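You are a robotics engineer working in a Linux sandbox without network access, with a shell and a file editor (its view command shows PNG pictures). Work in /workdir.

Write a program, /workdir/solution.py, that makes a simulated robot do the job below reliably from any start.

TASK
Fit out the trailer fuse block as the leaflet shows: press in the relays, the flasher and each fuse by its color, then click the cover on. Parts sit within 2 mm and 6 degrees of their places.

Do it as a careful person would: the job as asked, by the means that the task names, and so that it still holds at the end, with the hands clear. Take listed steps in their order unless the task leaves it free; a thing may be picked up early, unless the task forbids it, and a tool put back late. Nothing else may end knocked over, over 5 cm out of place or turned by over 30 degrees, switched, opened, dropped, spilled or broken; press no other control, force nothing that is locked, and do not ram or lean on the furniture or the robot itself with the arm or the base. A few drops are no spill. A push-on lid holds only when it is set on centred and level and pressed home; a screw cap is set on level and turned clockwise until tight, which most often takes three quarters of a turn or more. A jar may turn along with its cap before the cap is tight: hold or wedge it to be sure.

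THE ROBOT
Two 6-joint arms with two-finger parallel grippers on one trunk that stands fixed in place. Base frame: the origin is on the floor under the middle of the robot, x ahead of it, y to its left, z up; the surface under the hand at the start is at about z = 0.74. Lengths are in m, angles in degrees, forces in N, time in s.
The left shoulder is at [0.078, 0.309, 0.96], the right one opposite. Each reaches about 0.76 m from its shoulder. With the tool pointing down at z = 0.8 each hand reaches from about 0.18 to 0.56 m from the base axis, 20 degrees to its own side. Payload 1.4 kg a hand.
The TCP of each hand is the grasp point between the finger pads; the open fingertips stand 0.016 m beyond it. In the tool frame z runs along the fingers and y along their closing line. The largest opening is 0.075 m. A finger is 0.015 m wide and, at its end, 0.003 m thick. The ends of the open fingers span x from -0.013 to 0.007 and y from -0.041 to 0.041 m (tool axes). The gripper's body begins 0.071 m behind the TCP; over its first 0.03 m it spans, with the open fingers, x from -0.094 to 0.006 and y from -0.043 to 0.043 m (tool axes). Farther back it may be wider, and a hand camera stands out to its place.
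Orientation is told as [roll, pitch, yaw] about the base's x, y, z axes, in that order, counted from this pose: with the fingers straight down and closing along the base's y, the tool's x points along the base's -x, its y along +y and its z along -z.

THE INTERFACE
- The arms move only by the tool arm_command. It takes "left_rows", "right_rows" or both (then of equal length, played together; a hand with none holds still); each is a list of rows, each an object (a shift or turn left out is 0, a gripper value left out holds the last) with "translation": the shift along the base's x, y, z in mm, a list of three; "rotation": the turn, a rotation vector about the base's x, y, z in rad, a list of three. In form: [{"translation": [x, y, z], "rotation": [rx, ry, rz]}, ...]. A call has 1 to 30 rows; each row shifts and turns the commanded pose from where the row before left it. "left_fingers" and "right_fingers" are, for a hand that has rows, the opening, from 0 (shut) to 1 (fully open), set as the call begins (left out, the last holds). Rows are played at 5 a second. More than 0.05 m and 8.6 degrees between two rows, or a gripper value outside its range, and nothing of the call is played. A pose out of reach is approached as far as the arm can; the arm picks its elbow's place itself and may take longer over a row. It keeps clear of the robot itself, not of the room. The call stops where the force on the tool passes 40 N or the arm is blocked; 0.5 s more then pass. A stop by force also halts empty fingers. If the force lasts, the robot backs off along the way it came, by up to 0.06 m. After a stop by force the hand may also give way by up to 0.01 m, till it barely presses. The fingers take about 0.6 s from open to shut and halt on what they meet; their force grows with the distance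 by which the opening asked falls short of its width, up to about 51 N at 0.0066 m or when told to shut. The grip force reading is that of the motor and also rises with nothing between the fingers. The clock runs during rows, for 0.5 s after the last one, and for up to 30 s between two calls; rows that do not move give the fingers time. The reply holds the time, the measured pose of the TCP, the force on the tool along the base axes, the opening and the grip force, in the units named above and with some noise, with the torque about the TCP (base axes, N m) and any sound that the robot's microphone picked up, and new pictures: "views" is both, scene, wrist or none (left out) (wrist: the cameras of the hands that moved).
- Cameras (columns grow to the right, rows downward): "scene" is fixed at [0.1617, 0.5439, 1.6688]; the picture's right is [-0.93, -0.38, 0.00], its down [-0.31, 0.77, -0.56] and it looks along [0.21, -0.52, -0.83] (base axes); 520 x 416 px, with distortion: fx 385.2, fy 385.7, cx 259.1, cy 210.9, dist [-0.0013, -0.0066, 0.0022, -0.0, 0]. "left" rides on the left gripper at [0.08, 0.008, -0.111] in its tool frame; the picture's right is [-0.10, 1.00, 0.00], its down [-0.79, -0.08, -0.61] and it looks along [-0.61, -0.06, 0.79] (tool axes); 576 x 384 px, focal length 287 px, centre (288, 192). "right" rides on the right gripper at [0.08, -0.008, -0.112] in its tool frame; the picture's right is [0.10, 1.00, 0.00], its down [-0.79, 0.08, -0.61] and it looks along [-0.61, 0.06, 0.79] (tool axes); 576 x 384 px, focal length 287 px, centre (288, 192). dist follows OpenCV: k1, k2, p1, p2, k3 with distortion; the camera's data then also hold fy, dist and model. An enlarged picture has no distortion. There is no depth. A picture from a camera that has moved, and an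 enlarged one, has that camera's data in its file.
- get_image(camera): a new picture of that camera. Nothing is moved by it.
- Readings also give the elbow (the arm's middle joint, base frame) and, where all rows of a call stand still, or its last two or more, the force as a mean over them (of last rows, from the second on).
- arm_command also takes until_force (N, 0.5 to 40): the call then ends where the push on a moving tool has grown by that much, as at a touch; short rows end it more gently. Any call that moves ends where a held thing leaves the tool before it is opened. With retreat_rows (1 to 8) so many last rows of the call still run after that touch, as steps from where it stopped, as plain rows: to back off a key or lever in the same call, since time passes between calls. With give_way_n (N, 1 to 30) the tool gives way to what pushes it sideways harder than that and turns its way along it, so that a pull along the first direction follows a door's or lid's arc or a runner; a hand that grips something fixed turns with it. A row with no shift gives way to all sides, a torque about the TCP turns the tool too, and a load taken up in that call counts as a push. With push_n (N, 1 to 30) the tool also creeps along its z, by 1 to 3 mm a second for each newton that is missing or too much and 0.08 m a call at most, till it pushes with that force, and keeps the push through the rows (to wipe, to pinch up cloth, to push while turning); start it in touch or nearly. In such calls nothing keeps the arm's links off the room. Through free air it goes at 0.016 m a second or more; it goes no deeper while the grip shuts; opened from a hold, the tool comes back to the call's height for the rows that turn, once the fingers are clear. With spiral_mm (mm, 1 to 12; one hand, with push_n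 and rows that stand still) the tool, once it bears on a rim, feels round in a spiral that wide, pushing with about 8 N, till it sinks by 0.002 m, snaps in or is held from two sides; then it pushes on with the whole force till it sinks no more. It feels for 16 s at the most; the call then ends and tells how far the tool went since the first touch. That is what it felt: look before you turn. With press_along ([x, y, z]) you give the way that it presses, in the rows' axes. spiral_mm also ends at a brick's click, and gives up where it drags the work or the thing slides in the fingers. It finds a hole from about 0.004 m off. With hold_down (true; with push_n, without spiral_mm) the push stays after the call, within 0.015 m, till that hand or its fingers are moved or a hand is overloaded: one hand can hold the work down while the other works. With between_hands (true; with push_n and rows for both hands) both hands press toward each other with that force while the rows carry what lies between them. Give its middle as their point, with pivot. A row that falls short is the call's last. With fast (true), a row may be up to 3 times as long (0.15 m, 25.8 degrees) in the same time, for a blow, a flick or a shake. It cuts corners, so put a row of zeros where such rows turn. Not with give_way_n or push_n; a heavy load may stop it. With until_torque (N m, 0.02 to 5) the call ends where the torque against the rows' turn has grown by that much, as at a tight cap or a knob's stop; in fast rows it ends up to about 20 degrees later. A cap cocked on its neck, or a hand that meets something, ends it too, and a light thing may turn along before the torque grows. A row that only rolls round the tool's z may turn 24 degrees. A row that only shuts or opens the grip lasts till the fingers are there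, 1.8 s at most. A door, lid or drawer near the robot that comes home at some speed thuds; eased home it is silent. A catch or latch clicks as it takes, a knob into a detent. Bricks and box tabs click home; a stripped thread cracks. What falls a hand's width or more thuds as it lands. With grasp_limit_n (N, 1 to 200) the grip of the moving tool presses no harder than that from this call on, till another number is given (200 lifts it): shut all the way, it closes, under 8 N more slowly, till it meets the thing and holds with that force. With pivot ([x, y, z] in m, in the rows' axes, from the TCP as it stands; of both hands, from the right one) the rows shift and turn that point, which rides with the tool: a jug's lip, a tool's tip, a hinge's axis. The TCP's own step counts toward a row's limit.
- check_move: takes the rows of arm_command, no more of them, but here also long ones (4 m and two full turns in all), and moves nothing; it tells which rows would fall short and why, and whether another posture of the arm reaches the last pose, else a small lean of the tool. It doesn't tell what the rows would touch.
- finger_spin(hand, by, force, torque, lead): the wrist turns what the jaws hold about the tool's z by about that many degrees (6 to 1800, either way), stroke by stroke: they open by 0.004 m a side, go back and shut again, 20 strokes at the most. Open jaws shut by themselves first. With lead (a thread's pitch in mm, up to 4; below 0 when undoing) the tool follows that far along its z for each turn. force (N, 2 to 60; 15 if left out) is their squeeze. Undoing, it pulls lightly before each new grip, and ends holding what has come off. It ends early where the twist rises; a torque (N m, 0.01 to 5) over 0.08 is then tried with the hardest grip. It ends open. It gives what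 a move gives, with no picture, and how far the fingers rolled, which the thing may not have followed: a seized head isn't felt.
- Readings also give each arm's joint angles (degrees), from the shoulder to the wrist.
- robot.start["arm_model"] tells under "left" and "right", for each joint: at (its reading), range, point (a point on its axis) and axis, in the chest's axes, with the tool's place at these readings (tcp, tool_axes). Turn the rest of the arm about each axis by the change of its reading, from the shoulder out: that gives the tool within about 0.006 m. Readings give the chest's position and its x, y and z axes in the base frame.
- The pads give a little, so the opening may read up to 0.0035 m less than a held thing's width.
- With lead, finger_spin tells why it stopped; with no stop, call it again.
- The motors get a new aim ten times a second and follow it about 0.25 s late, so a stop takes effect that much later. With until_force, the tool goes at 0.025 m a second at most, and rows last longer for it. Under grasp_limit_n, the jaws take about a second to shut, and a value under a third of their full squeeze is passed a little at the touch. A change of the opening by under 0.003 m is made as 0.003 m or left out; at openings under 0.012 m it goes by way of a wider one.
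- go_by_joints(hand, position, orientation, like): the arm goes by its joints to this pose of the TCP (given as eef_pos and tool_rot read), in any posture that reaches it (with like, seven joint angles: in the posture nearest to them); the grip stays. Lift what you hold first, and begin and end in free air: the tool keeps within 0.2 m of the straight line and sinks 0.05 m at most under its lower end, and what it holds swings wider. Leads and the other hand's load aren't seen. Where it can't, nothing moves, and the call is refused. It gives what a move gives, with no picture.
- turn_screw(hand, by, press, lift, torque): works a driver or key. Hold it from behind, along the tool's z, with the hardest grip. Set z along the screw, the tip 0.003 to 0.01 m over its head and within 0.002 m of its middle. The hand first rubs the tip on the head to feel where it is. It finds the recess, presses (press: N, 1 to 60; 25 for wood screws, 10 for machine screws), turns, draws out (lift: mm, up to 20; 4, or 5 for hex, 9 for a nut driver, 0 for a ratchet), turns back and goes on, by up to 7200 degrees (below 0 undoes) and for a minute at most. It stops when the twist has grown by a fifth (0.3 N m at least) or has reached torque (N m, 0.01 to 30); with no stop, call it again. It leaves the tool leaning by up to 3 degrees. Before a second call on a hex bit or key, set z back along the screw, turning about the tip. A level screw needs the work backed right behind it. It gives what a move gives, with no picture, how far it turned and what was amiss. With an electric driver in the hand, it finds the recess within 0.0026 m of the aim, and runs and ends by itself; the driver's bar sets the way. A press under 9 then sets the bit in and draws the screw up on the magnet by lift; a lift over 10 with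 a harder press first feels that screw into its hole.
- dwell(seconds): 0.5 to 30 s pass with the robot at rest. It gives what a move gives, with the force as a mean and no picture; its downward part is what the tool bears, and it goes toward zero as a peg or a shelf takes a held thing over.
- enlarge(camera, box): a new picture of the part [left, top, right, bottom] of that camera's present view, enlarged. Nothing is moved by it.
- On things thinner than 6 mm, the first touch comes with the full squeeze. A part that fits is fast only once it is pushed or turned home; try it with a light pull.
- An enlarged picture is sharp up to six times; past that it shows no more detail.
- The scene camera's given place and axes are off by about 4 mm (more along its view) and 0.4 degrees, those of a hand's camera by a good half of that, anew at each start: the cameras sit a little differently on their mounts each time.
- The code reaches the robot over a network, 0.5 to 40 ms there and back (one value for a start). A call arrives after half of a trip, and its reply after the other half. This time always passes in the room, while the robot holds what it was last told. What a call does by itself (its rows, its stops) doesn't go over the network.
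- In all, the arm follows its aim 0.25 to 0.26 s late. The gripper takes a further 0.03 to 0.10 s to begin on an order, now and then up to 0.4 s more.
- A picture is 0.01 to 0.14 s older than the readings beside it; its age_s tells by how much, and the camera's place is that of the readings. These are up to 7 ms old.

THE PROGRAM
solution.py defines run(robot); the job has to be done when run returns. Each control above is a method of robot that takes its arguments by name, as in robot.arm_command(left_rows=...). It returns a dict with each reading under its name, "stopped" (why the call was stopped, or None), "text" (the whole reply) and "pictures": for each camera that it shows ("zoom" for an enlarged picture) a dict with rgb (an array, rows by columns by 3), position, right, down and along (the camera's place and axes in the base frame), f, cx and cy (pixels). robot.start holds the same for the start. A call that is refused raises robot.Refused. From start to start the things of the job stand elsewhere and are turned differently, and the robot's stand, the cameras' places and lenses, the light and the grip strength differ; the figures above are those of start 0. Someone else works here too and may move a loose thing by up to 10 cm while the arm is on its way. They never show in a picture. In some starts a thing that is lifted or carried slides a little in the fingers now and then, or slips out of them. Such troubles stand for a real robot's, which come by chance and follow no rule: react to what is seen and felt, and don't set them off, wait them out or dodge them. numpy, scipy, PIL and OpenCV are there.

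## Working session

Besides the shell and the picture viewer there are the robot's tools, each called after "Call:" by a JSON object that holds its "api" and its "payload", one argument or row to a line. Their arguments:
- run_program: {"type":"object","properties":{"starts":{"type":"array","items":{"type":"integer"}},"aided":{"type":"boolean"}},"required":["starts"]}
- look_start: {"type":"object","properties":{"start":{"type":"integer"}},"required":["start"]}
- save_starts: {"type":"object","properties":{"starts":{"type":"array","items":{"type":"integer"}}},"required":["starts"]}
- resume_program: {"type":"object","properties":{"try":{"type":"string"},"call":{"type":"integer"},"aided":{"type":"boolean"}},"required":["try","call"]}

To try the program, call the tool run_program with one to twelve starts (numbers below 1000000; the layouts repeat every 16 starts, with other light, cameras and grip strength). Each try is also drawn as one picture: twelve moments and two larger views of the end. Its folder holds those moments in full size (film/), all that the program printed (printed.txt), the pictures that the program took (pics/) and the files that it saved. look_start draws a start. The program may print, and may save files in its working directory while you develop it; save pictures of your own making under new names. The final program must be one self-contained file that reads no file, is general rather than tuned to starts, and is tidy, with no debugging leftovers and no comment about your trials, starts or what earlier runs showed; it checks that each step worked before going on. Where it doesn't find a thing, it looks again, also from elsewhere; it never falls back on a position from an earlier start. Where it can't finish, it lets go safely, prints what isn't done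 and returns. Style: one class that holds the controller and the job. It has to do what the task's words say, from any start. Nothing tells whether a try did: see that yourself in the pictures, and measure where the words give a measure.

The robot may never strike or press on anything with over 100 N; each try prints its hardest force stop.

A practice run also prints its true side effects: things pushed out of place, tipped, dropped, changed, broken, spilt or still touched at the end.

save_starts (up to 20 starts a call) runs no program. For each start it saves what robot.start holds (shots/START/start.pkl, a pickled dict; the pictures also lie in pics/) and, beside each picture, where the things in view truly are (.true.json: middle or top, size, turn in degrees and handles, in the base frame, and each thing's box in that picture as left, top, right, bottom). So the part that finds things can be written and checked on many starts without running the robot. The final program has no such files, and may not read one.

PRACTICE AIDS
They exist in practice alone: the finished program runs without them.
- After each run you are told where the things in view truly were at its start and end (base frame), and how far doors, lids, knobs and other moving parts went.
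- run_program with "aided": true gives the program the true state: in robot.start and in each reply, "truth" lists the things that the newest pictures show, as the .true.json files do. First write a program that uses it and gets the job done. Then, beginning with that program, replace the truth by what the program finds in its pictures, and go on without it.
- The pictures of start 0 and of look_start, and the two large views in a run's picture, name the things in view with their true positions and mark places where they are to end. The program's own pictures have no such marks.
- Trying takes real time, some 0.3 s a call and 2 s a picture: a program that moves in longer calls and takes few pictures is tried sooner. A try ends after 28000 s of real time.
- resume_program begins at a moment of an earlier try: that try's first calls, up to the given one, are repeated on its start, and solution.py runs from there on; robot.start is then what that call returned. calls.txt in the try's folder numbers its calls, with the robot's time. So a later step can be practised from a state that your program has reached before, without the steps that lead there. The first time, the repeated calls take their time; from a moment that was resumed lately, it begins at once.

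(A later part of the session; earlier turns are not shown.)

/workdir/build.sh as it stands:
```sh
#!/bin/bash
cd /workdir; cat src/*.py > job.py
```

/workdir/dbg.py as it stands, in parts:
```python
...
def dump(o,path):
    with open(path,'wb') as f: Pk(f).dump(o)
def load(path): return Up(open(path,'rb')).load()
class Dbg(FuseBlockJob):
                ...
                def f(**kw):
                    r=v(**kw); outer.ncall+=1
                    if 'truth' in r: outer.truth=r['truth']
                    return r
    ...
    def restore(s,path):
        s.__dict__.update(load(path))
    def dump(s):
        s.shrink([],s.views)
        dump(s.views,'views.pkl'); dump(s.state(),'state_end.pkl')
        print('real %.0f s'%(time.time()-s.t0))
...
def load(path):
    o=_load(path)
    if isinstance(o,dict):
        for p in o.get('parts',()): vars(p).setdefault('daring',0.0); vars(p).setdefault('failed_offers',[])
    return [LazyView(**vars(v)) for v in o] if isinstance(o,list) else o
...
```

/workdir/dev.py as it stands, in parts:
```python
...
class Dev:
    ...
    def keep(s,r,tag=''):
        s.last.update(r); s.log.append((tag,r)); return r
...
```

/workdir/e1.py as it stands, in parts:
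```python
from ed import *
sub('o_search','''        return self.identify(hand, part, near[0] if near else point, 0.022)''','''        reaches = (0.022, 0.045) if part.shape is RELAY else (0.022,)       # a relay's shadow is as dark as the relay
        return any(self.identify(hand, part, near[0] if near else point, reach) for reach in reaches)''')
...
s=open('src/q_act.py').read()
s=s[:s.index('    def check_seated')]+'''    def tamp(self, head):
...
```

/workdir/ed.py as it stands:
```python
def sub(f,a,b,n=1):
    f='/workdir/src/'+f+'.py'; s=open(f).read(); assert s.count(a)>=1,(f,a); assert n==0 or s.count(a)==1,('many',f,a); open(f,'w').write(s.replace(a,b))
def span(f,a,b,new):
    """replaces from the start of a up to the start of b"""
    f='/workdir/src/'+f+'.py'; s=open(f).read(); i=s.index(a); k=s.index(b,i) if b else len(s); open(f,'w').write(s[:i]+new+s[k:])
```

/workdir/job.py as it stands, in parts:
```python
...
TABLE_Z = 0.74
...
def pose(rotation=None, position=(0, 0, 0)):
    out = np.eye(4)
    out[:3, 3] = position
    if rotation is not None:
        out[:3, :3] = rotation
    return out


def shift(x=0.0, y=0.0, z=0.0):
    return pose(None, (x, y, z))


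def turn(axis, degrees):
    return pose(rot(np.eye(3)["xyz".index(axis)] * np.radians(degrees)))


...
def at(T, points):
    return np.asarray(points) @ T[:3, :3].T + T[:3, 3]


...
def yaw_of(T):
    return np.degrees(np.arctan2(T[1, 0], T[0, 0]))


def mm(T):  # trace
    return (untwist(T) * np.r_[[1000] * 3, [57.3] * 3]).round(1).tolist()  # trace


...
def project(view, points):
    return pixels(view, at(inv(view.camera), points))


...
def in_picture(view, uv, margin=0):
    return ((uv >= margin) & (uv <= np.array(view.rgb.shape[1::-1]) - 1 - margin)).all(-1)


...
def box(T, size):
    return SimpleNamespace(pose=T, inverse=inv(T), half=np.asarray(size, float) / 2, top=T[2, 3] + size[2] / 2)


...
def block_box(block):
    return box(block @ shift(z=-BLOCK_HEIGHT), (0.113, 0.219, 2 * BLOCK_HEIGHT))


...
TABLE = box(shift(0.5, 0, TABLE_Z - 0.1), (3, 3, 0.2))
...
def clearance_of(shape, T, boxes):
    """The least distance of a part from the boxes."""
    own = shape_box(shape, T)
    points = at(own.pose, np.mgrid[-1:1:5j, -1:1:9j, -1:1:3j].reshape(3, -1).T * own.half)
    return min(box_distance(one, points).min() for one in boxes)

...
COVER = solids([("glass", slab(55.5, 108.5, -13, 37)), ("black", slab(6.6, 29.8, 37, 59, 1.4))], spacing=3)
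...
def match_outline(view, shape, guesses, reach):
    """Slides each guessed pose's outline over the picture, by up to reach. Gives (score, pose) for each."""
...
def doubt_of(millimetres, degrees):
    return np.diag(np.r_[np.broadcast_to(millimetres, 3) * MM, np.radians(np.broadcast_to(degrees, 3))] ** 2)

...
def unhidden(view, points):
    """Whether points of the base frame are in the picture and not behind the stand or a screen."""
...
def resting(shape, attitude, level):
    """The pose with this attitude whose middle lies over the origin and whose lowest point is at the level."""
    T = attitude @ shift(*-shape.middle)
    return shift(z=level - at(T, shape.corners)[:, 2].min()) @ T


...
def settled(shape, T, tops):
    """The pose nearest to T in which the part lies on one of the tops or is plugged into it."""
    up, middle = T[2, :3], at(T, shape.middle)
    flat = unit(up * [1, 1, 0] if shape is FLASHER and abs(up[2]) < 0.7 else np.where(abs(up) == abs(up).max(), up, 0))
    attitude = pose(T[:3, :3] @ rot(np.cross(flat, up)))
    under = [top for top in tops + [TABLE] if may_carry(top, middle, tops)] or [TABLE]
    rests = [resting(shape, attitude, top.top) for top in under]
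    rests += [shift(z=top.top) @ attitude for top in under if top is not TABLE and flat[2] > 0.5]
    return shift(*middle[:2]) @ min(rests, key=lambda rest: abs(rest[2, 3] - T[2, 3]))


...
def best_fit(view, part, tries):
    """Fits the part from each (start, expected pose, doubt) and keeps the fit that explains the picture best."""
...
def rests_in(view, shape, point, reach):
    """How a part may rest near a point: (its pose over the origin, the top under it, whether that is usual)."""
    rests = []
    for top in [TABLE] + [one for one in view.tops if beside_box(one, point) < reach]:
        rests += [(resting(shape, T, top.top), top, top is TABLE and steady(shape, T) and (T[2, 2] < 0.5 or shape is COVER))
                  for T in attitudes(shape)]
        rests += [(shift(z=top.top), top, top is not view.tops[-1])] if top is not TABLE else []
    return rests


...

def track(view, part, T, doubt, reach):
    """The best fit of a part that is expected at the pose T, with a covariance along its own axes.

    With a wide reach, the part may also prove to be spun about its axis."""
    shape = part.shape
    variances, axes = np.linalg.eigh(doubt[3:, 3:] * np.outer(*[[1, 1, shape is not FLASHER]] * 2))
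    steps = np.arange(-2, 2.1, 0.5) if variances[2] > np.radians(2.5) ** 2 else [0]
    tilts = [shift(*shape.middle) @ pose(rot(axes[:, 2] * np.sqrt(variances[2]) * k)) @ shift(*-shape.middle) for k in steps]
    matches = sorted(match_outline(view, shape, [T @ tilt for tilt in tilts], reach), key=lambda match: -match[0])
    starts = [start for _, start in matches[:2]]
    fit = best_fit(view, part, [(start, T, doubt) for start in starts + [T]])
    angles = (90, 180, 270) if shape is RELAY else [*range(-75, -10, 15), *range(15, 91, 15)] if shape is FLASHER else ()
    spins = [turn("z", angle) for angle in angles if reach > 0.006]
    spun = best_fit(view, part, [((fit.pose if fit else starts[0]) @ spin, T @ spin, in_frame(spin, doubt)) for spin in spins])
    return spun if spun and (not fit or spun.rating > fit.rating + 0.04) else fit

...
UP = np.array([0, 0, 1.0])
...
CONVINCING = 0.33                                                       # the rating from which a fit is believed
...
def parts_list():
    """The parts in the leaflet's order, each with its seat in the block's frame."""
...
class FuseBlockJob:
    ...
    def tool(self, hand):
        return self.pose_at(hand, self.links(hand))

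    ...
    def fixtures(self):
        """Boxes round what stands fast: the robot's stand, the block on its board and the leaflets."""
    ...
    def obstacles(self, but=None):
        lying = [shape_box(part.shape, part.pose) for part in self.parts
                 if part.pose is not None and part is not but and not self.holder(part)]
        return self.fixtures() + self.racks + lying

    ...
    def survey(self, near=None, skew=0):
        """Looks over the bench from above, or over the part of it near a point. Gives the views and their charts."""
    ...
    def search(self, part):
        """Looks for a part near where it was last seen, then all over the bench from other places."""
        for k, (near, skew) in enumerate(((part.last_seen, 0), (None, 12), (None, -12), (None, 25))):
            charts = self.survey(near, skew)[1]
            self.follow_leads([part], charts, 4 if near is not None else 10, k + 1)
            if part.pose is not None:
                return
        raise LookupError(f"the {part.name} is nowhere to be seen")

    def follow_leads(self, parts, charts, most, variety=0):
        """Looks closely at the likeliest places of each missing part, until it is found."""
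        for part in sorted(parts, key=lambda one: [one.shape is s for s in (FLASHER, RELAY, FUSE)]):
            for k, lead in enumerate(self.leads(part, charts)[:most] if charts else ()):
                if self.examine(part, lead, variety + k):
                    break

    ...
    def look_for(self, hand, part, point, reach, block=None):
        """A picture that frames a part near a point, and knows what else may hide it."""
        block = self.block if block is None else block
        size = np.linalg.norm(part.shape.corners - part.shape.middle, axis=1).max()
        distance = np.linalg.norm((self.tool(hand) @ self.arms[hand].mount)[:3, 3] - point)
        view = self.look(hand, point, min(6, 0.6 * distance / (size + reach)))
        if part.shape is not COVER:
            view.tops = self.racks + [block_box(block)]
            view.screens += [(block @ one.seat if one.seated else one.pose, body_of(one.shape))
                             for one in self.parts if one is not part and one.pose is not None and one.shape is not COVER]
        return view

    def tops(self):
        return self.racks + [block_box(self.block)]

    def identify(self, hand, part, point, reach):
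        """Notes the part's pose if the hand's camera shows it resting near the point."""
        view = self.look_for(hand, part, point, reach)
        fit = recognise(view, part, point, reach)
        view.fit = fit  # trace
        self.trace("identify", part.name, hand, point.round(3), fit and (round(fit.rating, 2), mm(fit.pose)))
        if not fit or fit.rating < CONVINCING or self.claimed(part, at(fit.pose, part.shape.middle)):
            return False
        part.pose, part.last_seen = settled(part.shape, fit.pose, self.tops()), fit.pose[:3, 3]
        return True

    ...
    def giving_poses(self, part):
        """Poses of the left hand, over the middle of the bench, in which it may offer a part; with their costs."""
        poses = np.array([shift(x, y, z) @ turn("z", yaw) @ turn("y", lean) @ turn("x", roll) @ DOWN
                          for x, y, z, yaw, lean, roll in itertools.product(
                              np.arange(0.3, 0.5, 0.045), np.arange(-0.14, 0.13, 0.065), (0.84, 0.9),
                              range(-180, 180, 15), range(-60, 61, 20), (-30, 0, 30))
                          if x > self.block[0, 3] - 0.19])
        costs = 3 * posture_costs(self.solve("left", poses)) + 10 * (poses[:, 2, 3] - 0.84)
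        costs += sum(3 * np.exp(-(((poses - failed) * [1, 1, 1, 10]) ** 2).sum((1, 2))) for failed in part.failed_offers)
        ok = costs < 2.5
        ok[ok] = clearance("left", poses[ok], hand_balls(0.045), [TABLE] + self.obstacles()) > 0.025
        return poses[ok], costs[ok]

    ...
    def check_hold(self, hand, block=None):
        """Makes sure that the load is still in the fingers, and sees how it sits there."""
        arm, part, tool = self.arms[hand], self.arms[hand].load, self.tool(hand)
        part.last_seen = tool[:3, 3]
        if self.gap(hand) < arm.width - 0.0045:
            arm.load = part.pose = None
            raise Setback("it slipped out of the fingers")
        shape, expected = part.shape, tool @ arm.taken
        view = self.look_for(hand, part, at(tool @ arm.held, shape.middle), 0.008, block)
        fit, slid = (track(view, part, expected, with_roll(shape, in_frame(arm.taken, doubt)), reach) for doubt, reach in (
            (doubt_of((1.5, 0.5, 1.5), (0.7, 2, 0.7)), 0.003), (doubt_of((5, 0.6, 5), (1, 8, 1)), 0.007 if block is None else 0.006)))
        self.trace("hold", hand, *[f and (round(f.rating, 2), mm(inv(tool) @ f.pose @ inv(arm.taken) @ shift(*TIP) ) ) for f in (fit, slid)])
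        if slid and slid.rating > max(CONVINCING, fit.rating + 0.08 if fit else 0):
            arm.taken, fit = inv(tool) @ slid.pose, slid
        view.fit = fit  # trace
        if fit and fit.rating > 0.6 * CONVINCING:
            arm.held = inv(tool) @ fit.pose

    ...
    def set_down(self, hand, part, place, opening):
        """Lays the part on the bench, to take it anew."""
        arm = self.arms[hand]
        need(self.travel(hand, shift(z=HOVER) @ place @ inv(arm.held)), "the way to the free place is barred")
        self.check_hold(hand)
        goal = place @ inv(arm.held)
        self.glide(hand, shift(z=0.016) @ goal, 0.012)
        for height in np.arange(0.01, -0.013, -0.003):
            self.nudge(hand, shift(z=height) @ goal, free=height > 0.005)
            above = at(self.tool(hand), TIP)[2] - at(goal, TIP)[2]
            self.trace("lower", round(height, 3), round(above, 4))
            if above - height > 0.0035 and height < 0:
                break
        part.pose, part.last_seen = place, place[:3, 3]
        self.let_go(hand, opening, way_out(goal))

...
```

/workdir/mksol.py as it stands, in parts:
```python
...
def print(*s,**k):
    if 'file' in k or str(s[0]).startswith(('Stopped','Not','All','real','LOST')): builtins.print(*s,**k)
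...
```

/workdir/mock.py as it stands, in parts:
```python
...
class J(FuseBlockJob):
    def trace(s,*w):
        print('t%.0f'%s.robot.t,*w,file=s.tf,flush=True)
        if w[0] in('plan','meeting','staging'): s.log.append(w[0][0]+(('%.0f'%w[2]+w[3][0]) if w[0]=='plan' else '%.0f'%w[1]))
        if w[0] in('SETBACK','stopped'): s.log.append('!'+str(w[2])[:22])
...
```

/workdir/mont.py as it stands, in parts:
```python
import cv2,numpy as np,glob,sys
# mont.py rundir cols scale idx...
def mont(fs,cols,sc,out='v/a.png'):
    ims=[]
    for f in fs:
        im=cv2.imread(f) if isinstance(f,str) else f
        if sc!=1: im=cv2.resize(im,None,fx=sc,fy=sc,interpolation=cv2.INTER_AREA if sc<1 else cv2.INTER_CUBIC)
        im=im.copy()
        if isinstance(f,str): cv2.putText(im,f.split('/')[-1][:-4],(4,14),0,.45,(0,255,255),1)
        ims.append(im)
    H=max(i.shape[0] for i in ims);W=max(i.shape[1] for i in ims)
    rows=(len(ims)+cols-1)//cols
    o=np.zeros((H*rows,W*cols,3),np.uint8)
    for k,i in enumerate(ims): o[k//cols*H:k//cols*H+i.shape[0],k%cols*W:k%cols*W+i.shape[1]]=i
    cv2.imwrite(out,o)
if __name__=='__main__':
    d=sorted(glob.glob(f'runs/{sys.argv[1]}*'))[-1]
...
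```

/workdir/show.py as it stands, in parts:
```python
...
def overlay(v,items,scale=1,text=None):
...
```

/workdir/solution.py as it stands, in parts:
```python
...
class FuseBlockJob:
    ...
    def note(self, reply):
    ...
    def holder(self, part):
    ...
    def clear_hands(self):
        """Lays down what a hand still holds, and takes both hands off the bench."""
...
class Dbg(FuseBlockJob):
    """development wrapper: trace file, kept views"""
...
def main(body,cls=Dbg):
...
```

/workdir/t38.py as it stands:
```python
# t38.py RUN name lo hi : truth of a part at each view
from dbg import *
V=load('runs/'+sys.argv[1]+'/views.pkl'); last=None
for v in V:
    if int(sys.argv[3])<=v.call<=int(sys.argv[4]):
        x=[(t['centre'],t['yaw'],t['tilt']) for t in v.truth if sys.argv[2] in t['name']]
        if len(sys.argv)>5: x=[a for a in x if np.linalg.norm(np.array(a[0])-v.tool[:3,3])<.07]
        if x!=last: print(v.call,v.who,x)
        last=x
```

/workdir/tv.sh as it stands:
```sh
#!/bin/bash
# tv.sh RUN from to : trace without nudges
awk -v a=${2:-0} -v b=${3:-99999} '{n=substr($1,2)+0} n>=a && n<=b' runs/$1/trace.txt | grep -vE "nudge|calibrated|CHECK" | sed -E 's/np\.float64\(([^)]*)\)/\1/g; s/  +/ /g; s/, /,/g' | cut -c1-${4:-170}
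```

```bash
cd /workdir && export OMP_NUM_THREADS=1 && python3 t38.py 049_start177 relay 325 560 2>&1 | head -20 | cut -c1-150; ./tv.sh 049_start177 331 751 120 | grep -E "identify" | awk '{split($0,a,"("); r=a[2]+0; if (r>0.28) print}' | head -12; ./tv.sh 049_start176 1047 1100 130 | grep -E "identify|plan|SETB" | head -6; ./tv.sh 049_start177 1652 1700 130 | grep -E "identify|plan|SETB" | head -5;  ./tv.sh 049_start179 909 960 130 | grep -E "identify|plan|SETB" | head -5
```

```text
327 check_hold [([0.525, -0.065, 0.783], -89.0, 0), ([0.341, 0.05, 0.829], 57.0, 51)]
333 sight_seat [([0.525, -0.065, 0.783], -89.0, 0), ([0.114, 0.172, 0.06], -136.0, 90)]
#350 t447.6 identify right relay right [ 0.449 -0.229 0.758] (0.29,[434.1,-214.1,773.4,-8.1,-1.2,179.6])
#351 t447.6 identify right relay right [ 0.449 -0.229 0.758] (0.33,[433.6,-214.2,776.2,-10.1,1.3,179.1])
#444 t638.5 identify right relay right [ 0.286 -0.082 0.758] (0.29,[214.5,-81.9,754.1,0.1,92.2,-0.4])
#464 t694.8 identify right relay right [ 0.451 -0.233 0.758] (0.3,[433.5,-216.1,776.0,-10.2,1.3,179.5])
#465 t694.8 identify right relay right [ 0.451 -0.233 0.758] (0.33,[433.5,-215.9,776.2,-10.3,0.9,179.6])
#477 t728.5 identify right relay right [ 0.445 -0.225 0.758] (0.33,[432.8,-215.1,776.2,7.3,1.4,-179.7])
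#535 t842.3 identify right relay right [ 0.446 -0.109 0.758] (0.29,[433.9,-112.7,772.0,-6.5,-0.3,179.8])
#536 t842.3 identify right relay right [ 0.446 -0.109 0.758] (0.34,[433.8,-112.9,772.2,-6.7,0.0,179.6])
#555 t890.2 identify right relay right [ 0.447 -0.223 0.758] (0.29,[434.9,-213.0,774.2,9.0,-0.7,-179.0])
#599 t980.3 identify right relay right [ 0.449 -0.225 0.758] (0.3,[433.2,-215.5,775.4,-10.0,1.0,179.3])
#741 t1304.0 identify right relay right [ 0.538 -0.025 0.758] (0.46,[522.8,-63.2,786.5,-2.1,-0.4,0.8])
#1047 t1271.9 SETBACK cover the way to the block is barred
#1047 t1271.9 SETBACK cover it slipped out of the fingers
#1056 t1283.3 identify cover right [ 0.547 -0.427 0.758] (0.22,[556.6,-321.1,756.9,-1.5,-2.3,175.5])
#1058 t1286.7 identify cover right [ 0.549 -0.427 0.758] (0.39,[558.9,-337.1,756.0,-3.9,-6.1,177.1])
#1061 t1290.8 identify cover left [0.598 0.309 0.758] (0.18,[558.8,344.9,742.7,3.0,-4.7,89.9])
#1089 t1334.8 identify cover right [ 0.549 -0.409 0.758] (0.35,[558.9,-336.7,756.3,-3.7,-5.2,176.5])
#1652 t2403.7 SETBACK cover the way to the block is barred
#1652 t2403.7 SETBACK cover it slipped out of the fingers
#1663 t2419.8 identify cover right [ 0.443 -0.291 0.758] (0.09,[474.1,-181.0,748.5,4.5,1.9,158.6])
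#1686 t2453.3 identify cover right [ 0.433 -0.289 0.758] (0.38,[487.5,-198.5,753.7,-0.4,-10.5,157.0])
#1688 t2456.9 identify cover right [ 0.391 -0.566 0.758] (-0.17,[517.6,-545.1,761.5,1.6,3.6,77.4])
#918 t1058.5 SETBACK cover it slipped out of the fingers
#926 t1072.9 identify cover right [ 0.483 -0.455 0.758] (0.17,[477.8,-371.1,755.4,1.7,-1.0,1.0])
#929 t1077.6 identify cover left [0.469 0.259 0.758] (0.18,[509.0,305.6,766.1,-3.2,4.0,90.1])
#951 t1110.5 identify cover right [ 0.365 -0.623 0.758] (0.09,[458.1,-543.7,754.8,-2.5,1.3,179.4])
#953 t1115.1 identify cover left [0.39 0.111 0.758] (0.14,[415.9,161.4,748.7,-3.1,-10.1,88.7])
```

```bash
cd /workdir && export OMP_NUM_THREADS=1 && for a in "176 1047 1060" "177 1652 1690" "179 909 930"; do set -- $a; python3 t38.py 049_start$1 cover $2 $3 | tail -1 | cut -c1-150; done; python3 - <<'EOF'
from dbg import *
from show import overlay,mont
ims=[]
for r,calls in(('176',(1049,1051,1056,1058)),('177',(1654,1656,1663,1686)),('179',(910,912,920,922))):
    V=load(f'runs/049_start{r}/views.pkl')
    for c in calls:
        v=min(V,key=lambda v:abs(v.call-c)); f=getattr(v,'fit',None); ims.append(overlay(v,[(v.shape,f.pose)] if f else [],1,'%d %s %s %s'%(v.call,v.hand[0],v.who,'%.2f'%f.rating if f else '')))
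mont(ims,4,.56)
EOF
```

```text
1050 survey [([0.538, -0.333, 0.802], 90.0, 14)]
1655 survey [([0.463, -0.188, 0.81], 71.0, 17)]
912 sight_seat [([0.45, -0.28, 0.801], 90.0, 0)]Traceback (most recent call last):
  File "<stdin>", line 7, in <module>
AttributeError: 'types.SimpleNamespace' object has no attribute 'rating'
```

View /workdir/v/a.png

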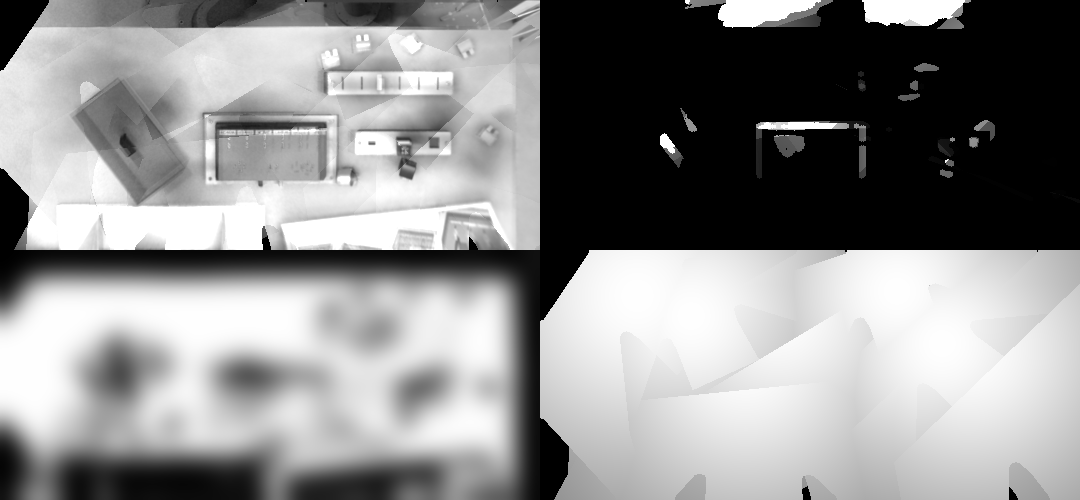

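```bash
cd /workdir && export OMP_NUM_THREADS=1 && python3 - <<'EOF'
from dbg import *
from show import overlay,mont
ims=[]; keep={}
for r,calls in(('176',(1050,1052,1056,1058)),('177',(1655,1657,1663,1686)),('179',(910,912,921,923))):
    V=load(f'runs/049_start{r}/views.pkl'); keep[r]=[v for v in V if v.call>=calls[0]-4]
    for c in calls:
        v=min(V,key=lambda v:abs(v.call-c)); f=getattr(v,'fit',None); f=f if hasattr(f,'rating') else None
        ims.append(overlay(v,[(v.shape,f.pose)] if f else [],1,'%d %s %s %s'%(v.call,v.hand[0],v.who,'%.2f'%f.rating if f else '')))
mont(ims,4,.56)
EOF
```

```text
(no output)
```

View /workdir/v/a.png

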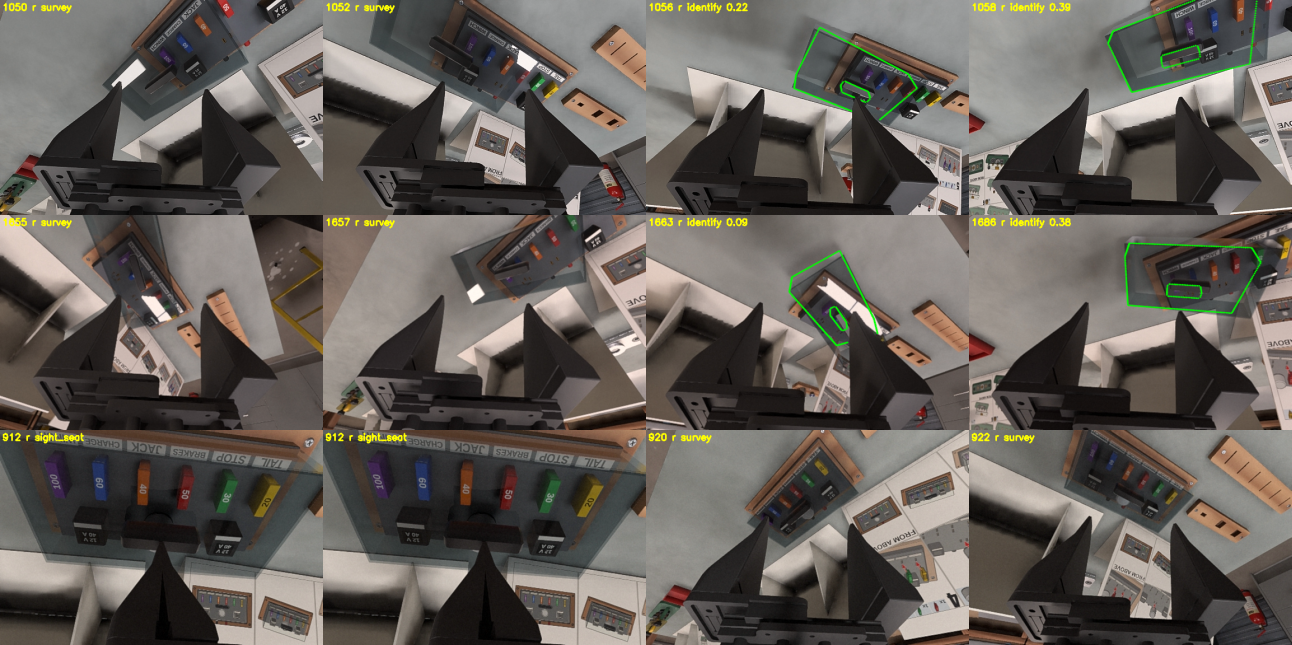

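```bash
cd /workdir && export OMP_NUM_THREADS=1 && python3 - <<'EOF'
from dbg import *
D=[]
for r,c0,tool,yaw in(('176',1047,(.5416,-.3386),180),('177',1652,(.4926,-.1772),None),('179',909,(.4455,-.2813),None)):
    V=load(f'runs/049_start{r}/views.pkl'); S=load(f'runs/049_start{r}/state_end.pkl')
    W=[v for v in V if v.call>c0+1 and v.who in('survey','identify')]
    t=[t for v in W for t in v.truth if 'cover' in t['name']][0]
    W=[v for v in W if in_picture(v,project(v,np.array(t['centre'])),60) and unhidden(v,np.array([t['centre']]))[0]]
    for v in W: v.rgb; vars(v).pop('jpg',None); vars(v).pop('fit',None); v.shape=None
    D.append((r,t,S['block'],[vars(v) for v in W[:10]])); print(r,t,len(W))
pickle.dump(D,open('fallen.pkl','wb'))
EOF
./tv.sh 049_start177 1645 1652 150 | tail -7
cat > t70.py <<'EOF'
from dbg import *
from show import overlay,mont
def fallen(view,part,T):
    guesses=[shift(*T[:2,3])@resting(COVER,turn('z',yaw_of(T)+yaw)@turn('x',a)@turn('y',b),TABLE_Z+lift) for yaw,a,b,lift in itertools.product(range(-15,16,5),range(-21,22,7),range(-20,21,10),(0,.02,.04))]
    matches=sorted(match_outline(view,COVER,guesses,.04),key=lambda m:-m[0])
    return best_fit(view,part,[(S,S,doubt_of(10,6)) for _,S in matches[:16]])
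rng=np.random.default_rng(0); ims=[]
for r,t,B,W in pickle.load(open('fallen.pkl','rb')):
    for w in W:
        v=SimpleNamespace(**w); t0=time.time()
        f=fallen(v,parts_list()[-1],shift(*(t['centre']+rng.normal(0,.015,3)))@turn('z',t['yaw']+90+rng.normal(0,6)))
        if f: print(r,v.call,v.hand[0],'%.2f'%f.rating,((at(f.pose,[0,0,.023])-t['centre'])*1000).round(),'tilt %.0f/%d yaw %.0f'%(np.degrees(np.arccos(f.pose[2,2])),t['tilt'],(yaw_of(f.pose)-t['yaw'])%180-90),'%.0fs'%(time.time()-t0))
        ims.append(overlay(v,[(COVER,f.pose)] if f else [],1,'%d %.2f'%(v.call,f.rating if f else 0)))
mont(ims[::2],5,.45)
EOF
python3 t70.py
```

```text
176 {'name': 'fuse cover', 'centre': [0.538, -0.333, 0.802], 'size': [0.217, 0.111, 0.072], 'yaw': 90.0, 'tilt': 14, 'foot_top_z': [0.74, 0.864]} 16
177 {'name': 'fuse cover', 'centre': [0.463, -0.188, 0.81], 'size': [0.217, 0.111, 0.072], 'yaw': 71.0, 'tilt': 17, 'foot_top_z': [0.74, 0.88]} 19
179 {'name': 'fuse cover', 'centre': [0.45, -0.28, 0.801], 'size': [0.217, 0.111, 0.072], 'yaw': 90.0, 'tilt': 0, 'foot_top_z': [0.765, 0.837]} 14
#1649 t2397.5 hold right (0.64,[0.0,-0.1,15.7,0.2,0.0,0.2]) (0.64,[0.0,-0.1,15.7,0.2,0.0,0.2])
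#1649 t2397.5 seating [inf 0.2] [0. 0.074]
#1649 t2397.5 travel right [ 0.494 -0.131 0.908] ways 4 rows 15 spare 0.012 -0.000 True
#1652 t2403.7 DROP cover right ['follow','travel','press_in','step'] [492.6,-177.2,941.2] gap 0.0
#1652 t2403.7 SETBACK cover the way to the block is barred
#1652 t2403.7 SETBACK cover it slipped out of the fingers
#1652 t2403.7 travel right [ 0.4 -0.2 0.99] ways 1 rows 9 spare 0.028 0.022 True
176 1050 r 0.57 [ 1. -4. -4.] tilt 13/14 yaw -1 3s
176 1052 r 0.54 [ 0.  2. -2.] tilt 14/14 yaw -1 3s
176 1054 r 0.37 [-28.   3.  26.] tilt 21/14 yaw 2 2s
176 1056 r 0.37 [-26.  -4.  25.] tilt 23/14 yaw 1 2s
176 1058 r 0.58 [-0.  0. -1.] tilt 12/14 yaw -0 3s
176 1063 r 0.41 [-9. -0.  3.] tilt 24/14 yaw 0 2s
176 1065 r 0.50 [-1. -1. -2.] tilt 12/14 yaw -0 3s
176 1071 r 0.44 [-1.  3. 12.] tilt 20/14 yaw -2 2s
176 1089 r 0.59 [ 0.  1. -2.] tilt 13/14 yaw -1 3s
176 1101 r 0.50 [-1.  0. -2.] tilt 12/14 yaw -0 3s
177 1655 r 0.60 [-3. -1.  1.] tilt 16/17 yaw -2 3s
177 1657 r 0.52 [ 1. -4. -8.] tilt 20/17 yaw -5 3s
177 1659 r 0.61 [-3. -2. -3.] tilt 18/17 yaw -3 2s
177 1663 r 0.64 [1. 9. 1.] tilt 19/17 yaw -3 2s
177 1665 r 0.71 [ 2.  0. -9.] tilt 18/17 yaw -3 3s
177 1667 r 0.63 [  7.  -5. -18.] tilt 18/17 yaw -3 2s
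177 1684 l 0.63 [-2. -2. -2.] tilt 16/17 yaw -4 1s
177 1686 r 0.46 [ 12.  -7. -24.] tilt 32/17 yaw -8 2s
177 1694 l 0.42 [  5. -18.   3.] tilt 19/17 yaw -5 2s
177 1696 l 0.67 [-1. -5. -0.] tilt 16/17 yaw -4 2s
179 920 r 0.67 [ 1.  1. -2.] tilt 1/0 yaw 0 2s
179 922 r 0.57 [-2.  2. -0.] tilt 1/0 yaw -0 2s
179 924 r 0.63 [-0.  0. -2.] tilt 1/0 yaw 0 2s
179 926 r 0.56 [ 0.  3. -4.] tilt 1/0 yaw 0 2s
179 931 r 0.62 [-3. -1.  2.] tilt 2/0 yaw -1 2s
179 939 r 0.60 [-1.  2. -0.] tilt 1/0 yaw -0 3s
179 945 r 0.66 [-2.  1.  1.] tilt 1/0 yaw -0 2s
179 959 r 0.60 [-2.  1. -0.] tilt 1/0 yaw -0 2s
179 971 r 0.62 [-0. -3. -3.] tilt 2/0 yaw 0 2s
179 983 r 0.56 [-2.  1. -1.] tilt 1/0 yaw 0 2s
```

```bash
cd /workdir && export OMP_NUM_THREADS=1 && grep -n "last_seen" src/*.py | cut -c1-170; python3 - <<'EOF'
from ed import *
sub('f_bench','''        rests += [(shift(z=top.top), top, top is not view.tops[-1])] if top is not TABLE else []
''','''        if top is not TABLE and (top is not view.tops[-1] or np.linalg.norm(point - view.seat) < reach + 0.02):
            rests.append((shift(z=top.top), top, True))
''')
sub('f_bench','''def track(view, part, T, doubt, reach):''','''def recognise_fallen(view, cover):
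    """The best fit of the cover under the place where it was last seen; it may lean on the block there."""
    guesses = [shift(*cover.last_seen[:2, 3])
               @ resting(COVER, turn("z", yaw_of(cover.last_seen) + yaw) @ turn("x", roll) @ turn("y", pitch), TABLE_Z + lift)
               for yaw, roll, pitch, lift in itertools.product(range(-15, 16, 5), range(-21, 22, 7), range(-20, 21, 10),
                                                               (0, 0.02, 0.04))]
    matches = sorted(match_outline(view, COVER, guesses, 0.04), key=lambda match: -match[0])
    return best_fit(view, cover, [(T, T, doubt_of(10, 6)) for _, T in matches[:16]])


def track(view, part, T, doubt, reach):''')
sub('f_bench','''    """The pose nearest to T in which the part lies on one of the tops or is plugged into it."""
''','''    """The pose nearest to T in which the part lies on one of the tops or is plugged into it. The cover may lean."""
    if shape is COVER and clearance_of(shape, T, tops) < 0.02:
        return T
''')
sub('o_search','''            view.tops = self.racks + [block_box(block)]''','''            view.tops, view.seat = self.racks + [block_box(block)], at(block @ part.seat, [0, 0, 0])''')
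span('o_search','        for k, (near, skew) in enumerate(','        raise LookupError(f"the {part.name} is nowhere','''        near = None if part.last_seen is None else part.last_seen[:3, 3]
        for k, skew in enumerate((0, 12, -12, 25)):
            views, charts = self.survey(None if k else near, skew)
            if part.shape is COVER and near is not None:
                fits = [recognise_fallen(view, part) for view in views if unhidden(view, near[None] * [1, 1, 0] + 0.8 * UP)[0]]
                fit = max(filter(None, fits), key=lambda one: one.rating, default=None)
                self.trace("fallen", [round(f.rating, 2) for f in fits if f], fit and mm(fit.pose))
                if fit and fit.rating > CONVINCING + 0.1:
                    part.pose = part.last_seen = fit.pose
                    return
            self.follow_leads([part], charts, 10 if k or near is None else 4, k + 1)
            if part.pose is not None:
                return
''')
sub('o_search','self.tops()), fit.pose[:3, 3]','self.tops()), fit.pose')
sub('q_act','part.last_seen = tool[:3, 3]','part.last_seen = tool @ arm.held')
sub('q_act','part.pose, part.last_seen = place, place[:3, 3]','part.pose = part.last_seen = place')
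sub('p_plan','''+ 10 * (poses[:, 2, 3] - 0.84)
''','''+ 10 * (poses[:, 2, 3] - 0.84)
        costs += 14 * np.maximum(self.block[0, 3] - 0.09 - poses[:, 0, 3], 0)       # near the edge, a slip is a loss
''')
sub('n_cal','''        return self.fixtures() + self.racks + lying''','''        cover = self.parts[-1]
        if cover.pose is None and cover.last_seen is not None and cover is not but:
            lying.append(box(shift(*cover.last_seen[:2, 3], TABLE_Z) @ turn("z", yaw_of(cover.last_seen)), (0.14, 0.24, 0.26)))
        return self.fixtures() + self.racks + lying''')
EOF
./build.sh; grep -n "last_seen" src/*.py | wc -l; python3 mock.py 2>&1 | tail -3; sed -n 40,70p mock.py
```

```text
src/m_core.py:31:    return [SimpleNamespace(name=name, shape=shape, colour=colour, seat=shift(x * MM, y * MM), pose=None, last_seen=None,
src/o_search.py:51:        for k, (near, skew) in enumerate(((part.last_seen, 0), (None, 12), (None, -12), (None, 25))):
src/o_search.py:108:        part.pose, part.last_seen = settled(part.shape, fit.pose, self.tops()), fit.pose[:3, 3]
src/q_act.py:91:        part.last_seen = tool[:3, 3]
src/q_act.py:195:        part.pose, part.last_seen = place, place[:3, 3]
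10
    var=int(sys.argv[1])
            ~~~~~~~~^^^
IndexError: list index out of range
        p.pose=p.was
    def pick(s,p): p.was=p.pose; super().pick(p)
    def fit(s,p): s.log.append('| '+p.name[:3]); super().fit(p)
    def get_ready(s):
        for h in HANDS: s.follow(h,s.swing(h,s.tool(h),REST[h]))
if __name__=='__main__':
  var=int(sys.argv[1])
  for L in map(int,sys.argv[2:]):
    f=t27.fake(L); r=Rob(f.robot.start); j=J(r); r.j=j; j.tf=open(f'v/mock{L}.txt','w'); j.log=[]
    j.block,j.leaflet,j.racks,j.parts=f.block,f.leaflet,f.racks,f.parts
    for p in j.parts: p.pose=p.all[var%len(p.all)]
    t0=time.time()
    import io,contextlib
    o=io.StringIO()
    try:
        with contextlib.redirect_stdout(o): j.run()
    except Exception: traceback.print_exc()
    print(L,*j.log,o.getvalue().splitlines()[-1:],'sim %.0f real %.0f'%(r.t,time.time()-t0),flush=True)
```

```bash
cd /workdir && export OMP_NUM_THREADS=1 && (timeout 570 python3 mock.py 0 0 1 2 3 4 5 6 7 > o1.txt & timeout 570 python3 mock.py 0 8 9 10 11 12 13 14 15 > o2.txt; wait); cat o1.txt o2.txt | sed -E "s/\['All parts[^]]*\]/OK/; s/\| [a-z]{3} /|/g" | cut -c1-230
```

```text
0 |p6l m2 |p1r |p9l m2 |p0r |p4l m2 |p11l m2 |p4l m2 |p6l m2 |p0r |p1r OK sim 396 real 36
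1 |p6l m2 |p4l m2 |p6l m1 |p11l minf s4 p4l m2 |p4l m2 |p0r |p6l m2 |p9l m2 |p6l m2 |p1r OK sim 462 real 60
2 |p8l m3 |p6l minf s1 p1r |p4l m2 |p6l m2 |p7l m4 |p14r s5 p4l m2 |p4l m2 |p6l m2 |p4l m2 |p2r OK sim 508 real 43
3 |p4l m2 |p4l m1 |p6l m2 |p6l m2 |p5l m2 |p5l m2 |p0r |p8l m2 |p7l m2 |p1r OK sim 454 real 49
4 |p4l m2 |p4l m2 |p4l m1 |p4l m2 |p6l m2 |p5l m2 |p6l m2 |p4l m2 |p6l m2 |p1r OK sim 477 real 61
5 |p4l m2 |p9l m4 |p4l m1 |p10l minf s4 p4l m2 |p4l m2 |p5l m2 |p6l m2 |p4l m2 |p0r |p1r OK sim 459 real 48
6 |p4l m2 |p0r |p5l m2 |p5l m2 |p4l m2 |p11r s4 p4l m2 |p8l m2 |p4l m2 |p7l m2 |p1r OK sim 478 real 67
7 |p4l m2 |p14l m4 |p4l m1 |p11l minf s4 p4l m2 |p4l m2 |p6l m2 |p6l m2 |p6l m2 |p4l m2 |p1r OK sim 492 real 51
8 |p6l m2 |p0r |p6l m2 |p0r |p10l minf s4 p4l m2 |p5l m2 |p5l m2 |p4l m2 |p5l m2 |p1r OK sim 443 real 67
9 |p3r |p1r |p9r s4 p4l m2 |p14r s4 p4l m2 |p5l m2 |p0r |p4l m2 |p7l m2 |p8l m2 |p2r OK sim 449 real 27
10 |p6l m2 |p7l m2 |p5l m1 |p4l m2 |p6l m2 |p11r s5 p5l m2 |p6l m2 |p4l m2 |p8l m2 |p1r OK sim 504 real 53
11 |p6l m2 |p1r |p4l m2 |p7l m2 |p4l m2 |p4l m2 |p10l minf s4 p4l m2 |p4l m2 |p6l m2 |p1r OK sim 476 real 54
12 |p4l m2 |p19l minf s4 p4l m2 |p6l m2 |p2r |pinfr !no grasp reaches it p14l minf s4 p4l m2 |p5l m2 |pinfr !no grasp reaches it pinfr !no grasp reaches it p7l m2 |p10l minf s4 p4l m2 |pinfr !no grasp reaches it p14r s4 p4l m2 |p1
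13 |p6l m2 |p7l m2 |p6l m3 |p4l m2 |p6l m2 |p8l m2 |p4l m2 |p5l m2 |p0r |p1r OK sim 464 real 42
14 |p4l m2 |p6l m2 |p9r s4 p4l m2 |p2r |p6l m2 |p4l m2 |p6l m2 |p5l m2 |p2r |p1r OK sim 438 real 73
15 |p11l minf s5 p5l m2 |p2r |p8l m2 |p4l m2 |p8l m3 |p9l m3 |p10l m2 |p4l m2 |p15r s5 p4l m2 |p10r s2 p2r OK sim 531 real 31
```

```bash
cd /workdir && grep "CHECKPOINT oran" runs/047_start157/trace.txt runs/048_start162/trace.txt runs/047_start158/trace.txt; cat > drop2.py <<'EOF'
import sys; sys.path.insert(0,'/workdir')
from drop import *
RUN='047_start157'; N=5; SEED=1
class Drop2(Drop):
    def step(s,p):
        if s.victim is None and s.left>0 and not s.holder(p): s.left-=1; s.victim=p; s.fuse_=s.rng.uniform(14,62)
        if s.truth: s.trace('TRUE',[(t['centre'],t['yaw'],t['tilt']) for t in s.truth if 'cover' in t['name']])
        return super().step(p)
def body(j):
    j.restore(f'/workdir/runs/{RUN}/state_orange.pkl'); j.note(j.robot.start)
    for a in j.arms.values(): a.aim=None
    for p in j.parts: p.last_seen=None
    j.rng=np.random.default_rng(SEED); j.left=N; j.victim=None
    try: Dbg.fit(j,j.parts[-1])
    except LookupError as e: print('LOST',e)
    j.clear_hands(); print(j.parts[-1].seated,j.left)
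run=main(body,Drop2)
EOF
cp drop2.py solution.py
```

```text
runs/047_start157/trace.txt:#743 t814.2 CHECKPOINT orange
runs/048_start162/trace.txt:#781 t854.5 CHECKPOINT orange
runs/047_start158/trace.txt:#662 t768.6 CHECKPOINT orange
```

Call:
{"api": "resume_program", "payload": {
  "try": "047_start157",
  "call": 743,
  "aided": true
}}

```text
start 157: the program ran to its end; ended at 910 s after 93 calls; force stops 0; side effects: none; picture: runs/050_start157/film.png
truly, at the start (base frame, m): maxi fuse middle [0.328, -0.05, 0.744], turned 21.0 degrees; maxi fuse middle [0.487, 0.287, 0.744], turned 1.0 degrees; maxi fuse middle [0.54, 0.037, 0.744], turned 55.0 degrees; maxi fuse middle [0.3, 0.082, 0.744], turned 66.0 degrees; maxi fuse middle [0.309, 0.236, 0.744], turned -81.0 degrees; maxi fuse middle [0.365, 0.053, 0.763], turned -90.0 degrees; cube relay middle [0.422, 0.147, 0.754], turned 1.0 degrees; cube relay middle [0.574, 0.15, 0.754], turned -129.0 degrees; flasher can middle [0.347, -0.146, 0.755], turned 143.0 degrees; fuse cover middle [0.434, -0.417, 0.776], turned 171.0 degrees; fuse leaflet middle [0.727, 0.097, 0.873], turned -88.0 degrees
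truly, at the end (base frame, m): maxi fuse middle [0.477, -0.045, 0.781], turned 90.0 degrees; maxi fuse middle [0.477, -0.079, 0.781], turned 90.0 degrees; maxi fuse middle [0.477, -0.113, 0.781], turned 90.0 degrees; maxi fuse middle [0.477, -0.147, 0.781], turned 90.0 degrees; maxi fuse middle [0.477, -0.181, 0.781], turned 90.0 degrees; maxi fuse middle [0.477, -0.215, 0.781], turned -90.0 degrees; cube relay middle [0.525, -0.195, 0.784], turned -90.0 degrees; cube relay middle [0.525, -0.065, 0.784], turned -90.0 degrees; flasher can middle [0.525, -0.13, 0.786], turned 91.0 degrees; fuse cover middle [0.5, -0.13, 0.8], turned -90.0 degrees
True 3
real 101 s
```

```bash
cd /workdir && ./tv.sh 050_start157 0 999 130 | grep -E "DROP|fallen|SETB|plan|TRUE|heard|shut"; sed -i "s/SEED=1/SEED=2/; s/s.rng.uniform(14,62)/s.rng.uniform(14,48)/" drop2.py; cp drop2.py solution.py
```

```text
#0 t814.3 TRUE [([0.434,-0.417,0.776],171.0,0)]
#0 t814.3 plan cover 0.7 right 17 [180 10 0 43 0] 0.074
#12 t825.8 shut right 0.0597 off [-0.2,0.7,-0.4,0.0,0.0,0.0]
#14 t827.8 TRUE [([0.43,-0.416,0.819],171.0,1)]
#36 t846.4 SETBACK cover it slipped out of the fingers
#36 t846.4 TRUE [([0.5,-0.13,0.801],-90.0,0)]
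#44 t859.6 fallen [0.62,0.48,0.62] [498.3,-127.4,775.7,-0.1,0.8,-178.9]
#44 t859.6 plan cover 0.8 right 17 [180 10 0 43 0] 0.074
#55 t877.8 shut right 0.0597 off [-0.3,-0.3,0.1,0.1,-0.1,0.2]
#57 t879.9 TRUE [([0.496,-0.132,0.838],-90.0,1)]
#82 t897.1 ['heard: snap']
```

Call:
{"api": "resume_program", "payload": {
  "try": "047_start157",
  "call": 743,
  "aided": true
}}

```text
start 157: the program ran to its end; ended at 1162 s after 288 calls; force stops 0; side effects: none; picture: runs/051_start157/film.png
truly, at the start (base frame, m): maxi fuse middle [0.328, -0.05, 0.744], turned 21.0 degrees; maxi fuse middle [0.487, 0.287, 0.744], turned 1.0 degrees; maxi fuse middle [0.54, 0.037, 0.744], turned 55.0 degrees; maxi fuse middle [0.3, 0.082, 0.744], turned 66.0 degrees; maxi fuse middle [0.309, 0.236, 0.744], turned -81.0 degrees; maxi fuse middle [0.365, 0.053, 0.763], turned -90.0 degrees; cube relay middle [0.422, 0.147, 0.754], turned 1.0 degrees; cube relay middle [0.574, 0.15, 0.754], turned -129.0 degrees; flasher can middle [0.347, -0.146, 0.755], turned 143.0 degrees; fuse cover middle [0.434, -0.417, 0.776], turned 171.0 degrees; fuse leaflet middle [0.727, 0.097, 0.873], turned -88.0 degrees
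truly, at the end (base frame, m): maxi fuse middle [0.477, -0.045, 0.781], turned 90.0 degrees; maxi fuse middle [0.477, -0.079, 0.781], turned 90.0 degrees; maxi fuse middle [0.477, -0.113, 0.781], turned 90.0 degrees; maxi fuse middle [0.477, -0.147, 0.781], turned 90.0 degrees; maxi fuse middle [0.477, -0.181, 0.781], turned 90.0 degrees; maxi fuse middle [0.477, -0.215, 0.781], turned -90.0 degrees; cube relay middle [0.525, -0.195, 0.784], turned -90.0 degrees; cube relay middle [0.525, -0.065, 0.784], turned -89.0 degrees; flasher can middle [0.525, -0.13, 0.786], turned 91.0 degrees; fuse cover middle [0.5, -0.13, 0.8], turned -90.0 degrees
True 0
real 335 s
```

```bash
cd /workdir && ./tv.sh 051_start157 0 999 110 | grep -E "DROP|fallen|SETB|plan|TRUE|heard|shut" | grep -v "slipped\|barred" | uniq -f2 ; sed -i "s/SEED=2/SEED=3/; s/047_start157/048_start162/; s/s.rng.uniform(14,48)/s.rng.uniform(20,45)/; s/N=5/N=7/" drop2.py; cp drop2.py solution.py
```

```text
#0 t814.3 TRUE [([0.434,-0.417,0.776],171.0,0)]
#0 t814.3 plan cover 0.7 right 17 [180 10 0 43 0] 0.074
#12 t825.6 shut right 0.0597 off [-0.8,1.0,-0.6,-0.2,0.1,-0.1]
#14 t827.7 TRUE [([0.431,-0.416,0.819],171.0,1)]
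#18 t833.7 DROP cover right ['follow','travel','press_in','step'] [493.0,-212.6,899.7] gap 0.0
#18 t833.7 TRUE [([0.485,-0.233,0.811],-129.0,17)]
#27 t844.1 fallen [0.62,0.58,0.52] [485.7,-223.9,787.5,4.3,-23.0,141.8]
#27 t844.1 plan cover 0.7 right 17 [180 10 0 43 0] 0.074
#38 t864.2 shut right 0.0597 off [-1.2,0.6,-1.5,-0.4,-0.2,-0.4]
#40 t866.3 TRUE [([0.481,-0.234,0.85],-129.0,17)]
#44 t872.3 DROP cover right ['follow','travel','press_in','step'] [493.2,-124.8,910.2] gap 0.0
#44 t872.3 TRUE [([0.487,-0.112,0.809],-90.0,13)]
#53 t885.8 fallen [0.71,0.57,0.55] [488.9,-111.7,787.8,16.7,-7.9,-177.8]
#53 t885.8 plan cover 0.7 right 17 [180 10 0 43 0] 0.074
#65 t903.2 shut right 0.0597 off [0.7,-0.3,-0.4,0.0,-0.0,-0.0]
#67 t905.3 TRUE [([0.482,-0.115,0.849],-90.0,13)]
#101 t928.5 TRUE [([0.5,-0.13,0.801],-90.0,0)]
#109 t941.6 fallen [0.64,0.5,0.6] [500.7,-126.0,776.7,1.1,0.1,-179.5]
#109 t941.6 plan cover 0.8 right 17 [180 10 0 43 0] 0.074
#123 t962.7 shut right 0.0597 off [0.3,-0.5,-0.5,-0.1,0.0,-0.1]
#125 t964.8 TRUE [([0.5,-0.13,0.839],-90.0,1)]
#188 t1047.5 TRUE [([0.487,-0.13,0.805],-91.0,7)]
#196 t1060.2 fallen [0.54,0.52,0.77,0.58] [489.1,-128.3,779.6,13.5,1.9,-178.9]
#196 t1060.2 plan cover 0.7 right 17 [180 10 0 43 0] 0.074
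#207 t1080.3 shut right 0.0597 off [-0.1,-0.2,-0.5,-0.0,-0.1,0.0]
#209 t1082.3 TRUE [([0.484,-0.131,0.843],-91.0,6)]
#231 t1097.8 TRUE [([0.481,-0.135,0.818],-86.0,17)]
#239 t1111.0 fallen [0.64,0.64,0.63] [494.2,-133.1,776.7,9.3,-0.5,-178.7]
#239 t1111.0 plan cover 0.7 right 17 [180 10 0 43 0] 0.074
#251 t1130.8 shut right 0.0597 off [0.4,-0.4,-1.4,0.1,0.2,0.1]
#253 t1132.8 TRUE [([0.486,-0.13,0.842],-89.0,6)]
#277 t1149.2 ['heard: snap']
```

Call:
{"api": "resume_program", "payload": {
  "try": "048_start162",
  "call": 781,
  "aided": true
}}

```text
start 162: the program ran to its end; ended at 1549 s after 589 calls; force stops 0; side effects: none; picture: runs/052_start162/film.png
truly, at the start (base frame, m): maxi fuse middle [0.355, 0.156, 0.744], turned -69.0 degrees; maxi fuse middle [0.543, 0.328, 0.744], turned 21.0 degrees; maxi fuse middle [0.462, -0.057, 0.744], turned -60.0 degrees; maxi fuse middle [0.469, 0.188, 0.744], turned 67.0 degrees; maxi fuse middle [0.435, 0.325, 0.744], turned -9.0 degrees; maxi fuse middle [0.44, 0.015, 0.744], turned 151.0 degrees; cube relay middle [0.486, 0.245, 0.754], turned 149.0 degrees; cube relay middle [0.535, 0.185, 0.765], turned -90.0 degrees; flasher can middle [0.353, 0.084, 0.755], turned -111.0 degrees; fuse cover middle [0.478, -0.345, 0.776], turned -45.0 degrees
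truly, at the end (base frame, m): maxi fuse middle [0.527, 0.005, 0.781], turned 90.0 degrees; maxi fuse middle [0.527, -0.029, 0.781], turned 90.0 degrees; maxi fuse middle [0.527, -0.063, 0.781], turned 90.0 degrees; maxi fuse middle [0.527, -0.097, 0.781], turned 90.0 degrees; maxi fuse middle [0.527, -0.131, 0.781], turned 90.0 degrees; maxi fuse middle [0.527, -0.165, 0.781], turned 90.0 degrees; cube relay middle [0.575, -0.015, 0.784], turned -89.0 degrees; cube relay middle [0.575, -0.145, 0.784], turned -90.0 degrees; flasher can middle [0.575, -0.08, 0.786], turned 92.0 degrees; fuse cover middle [0.55, -0.08, 0.8], turned -90.0 degrees
True 0
real 899 s
```

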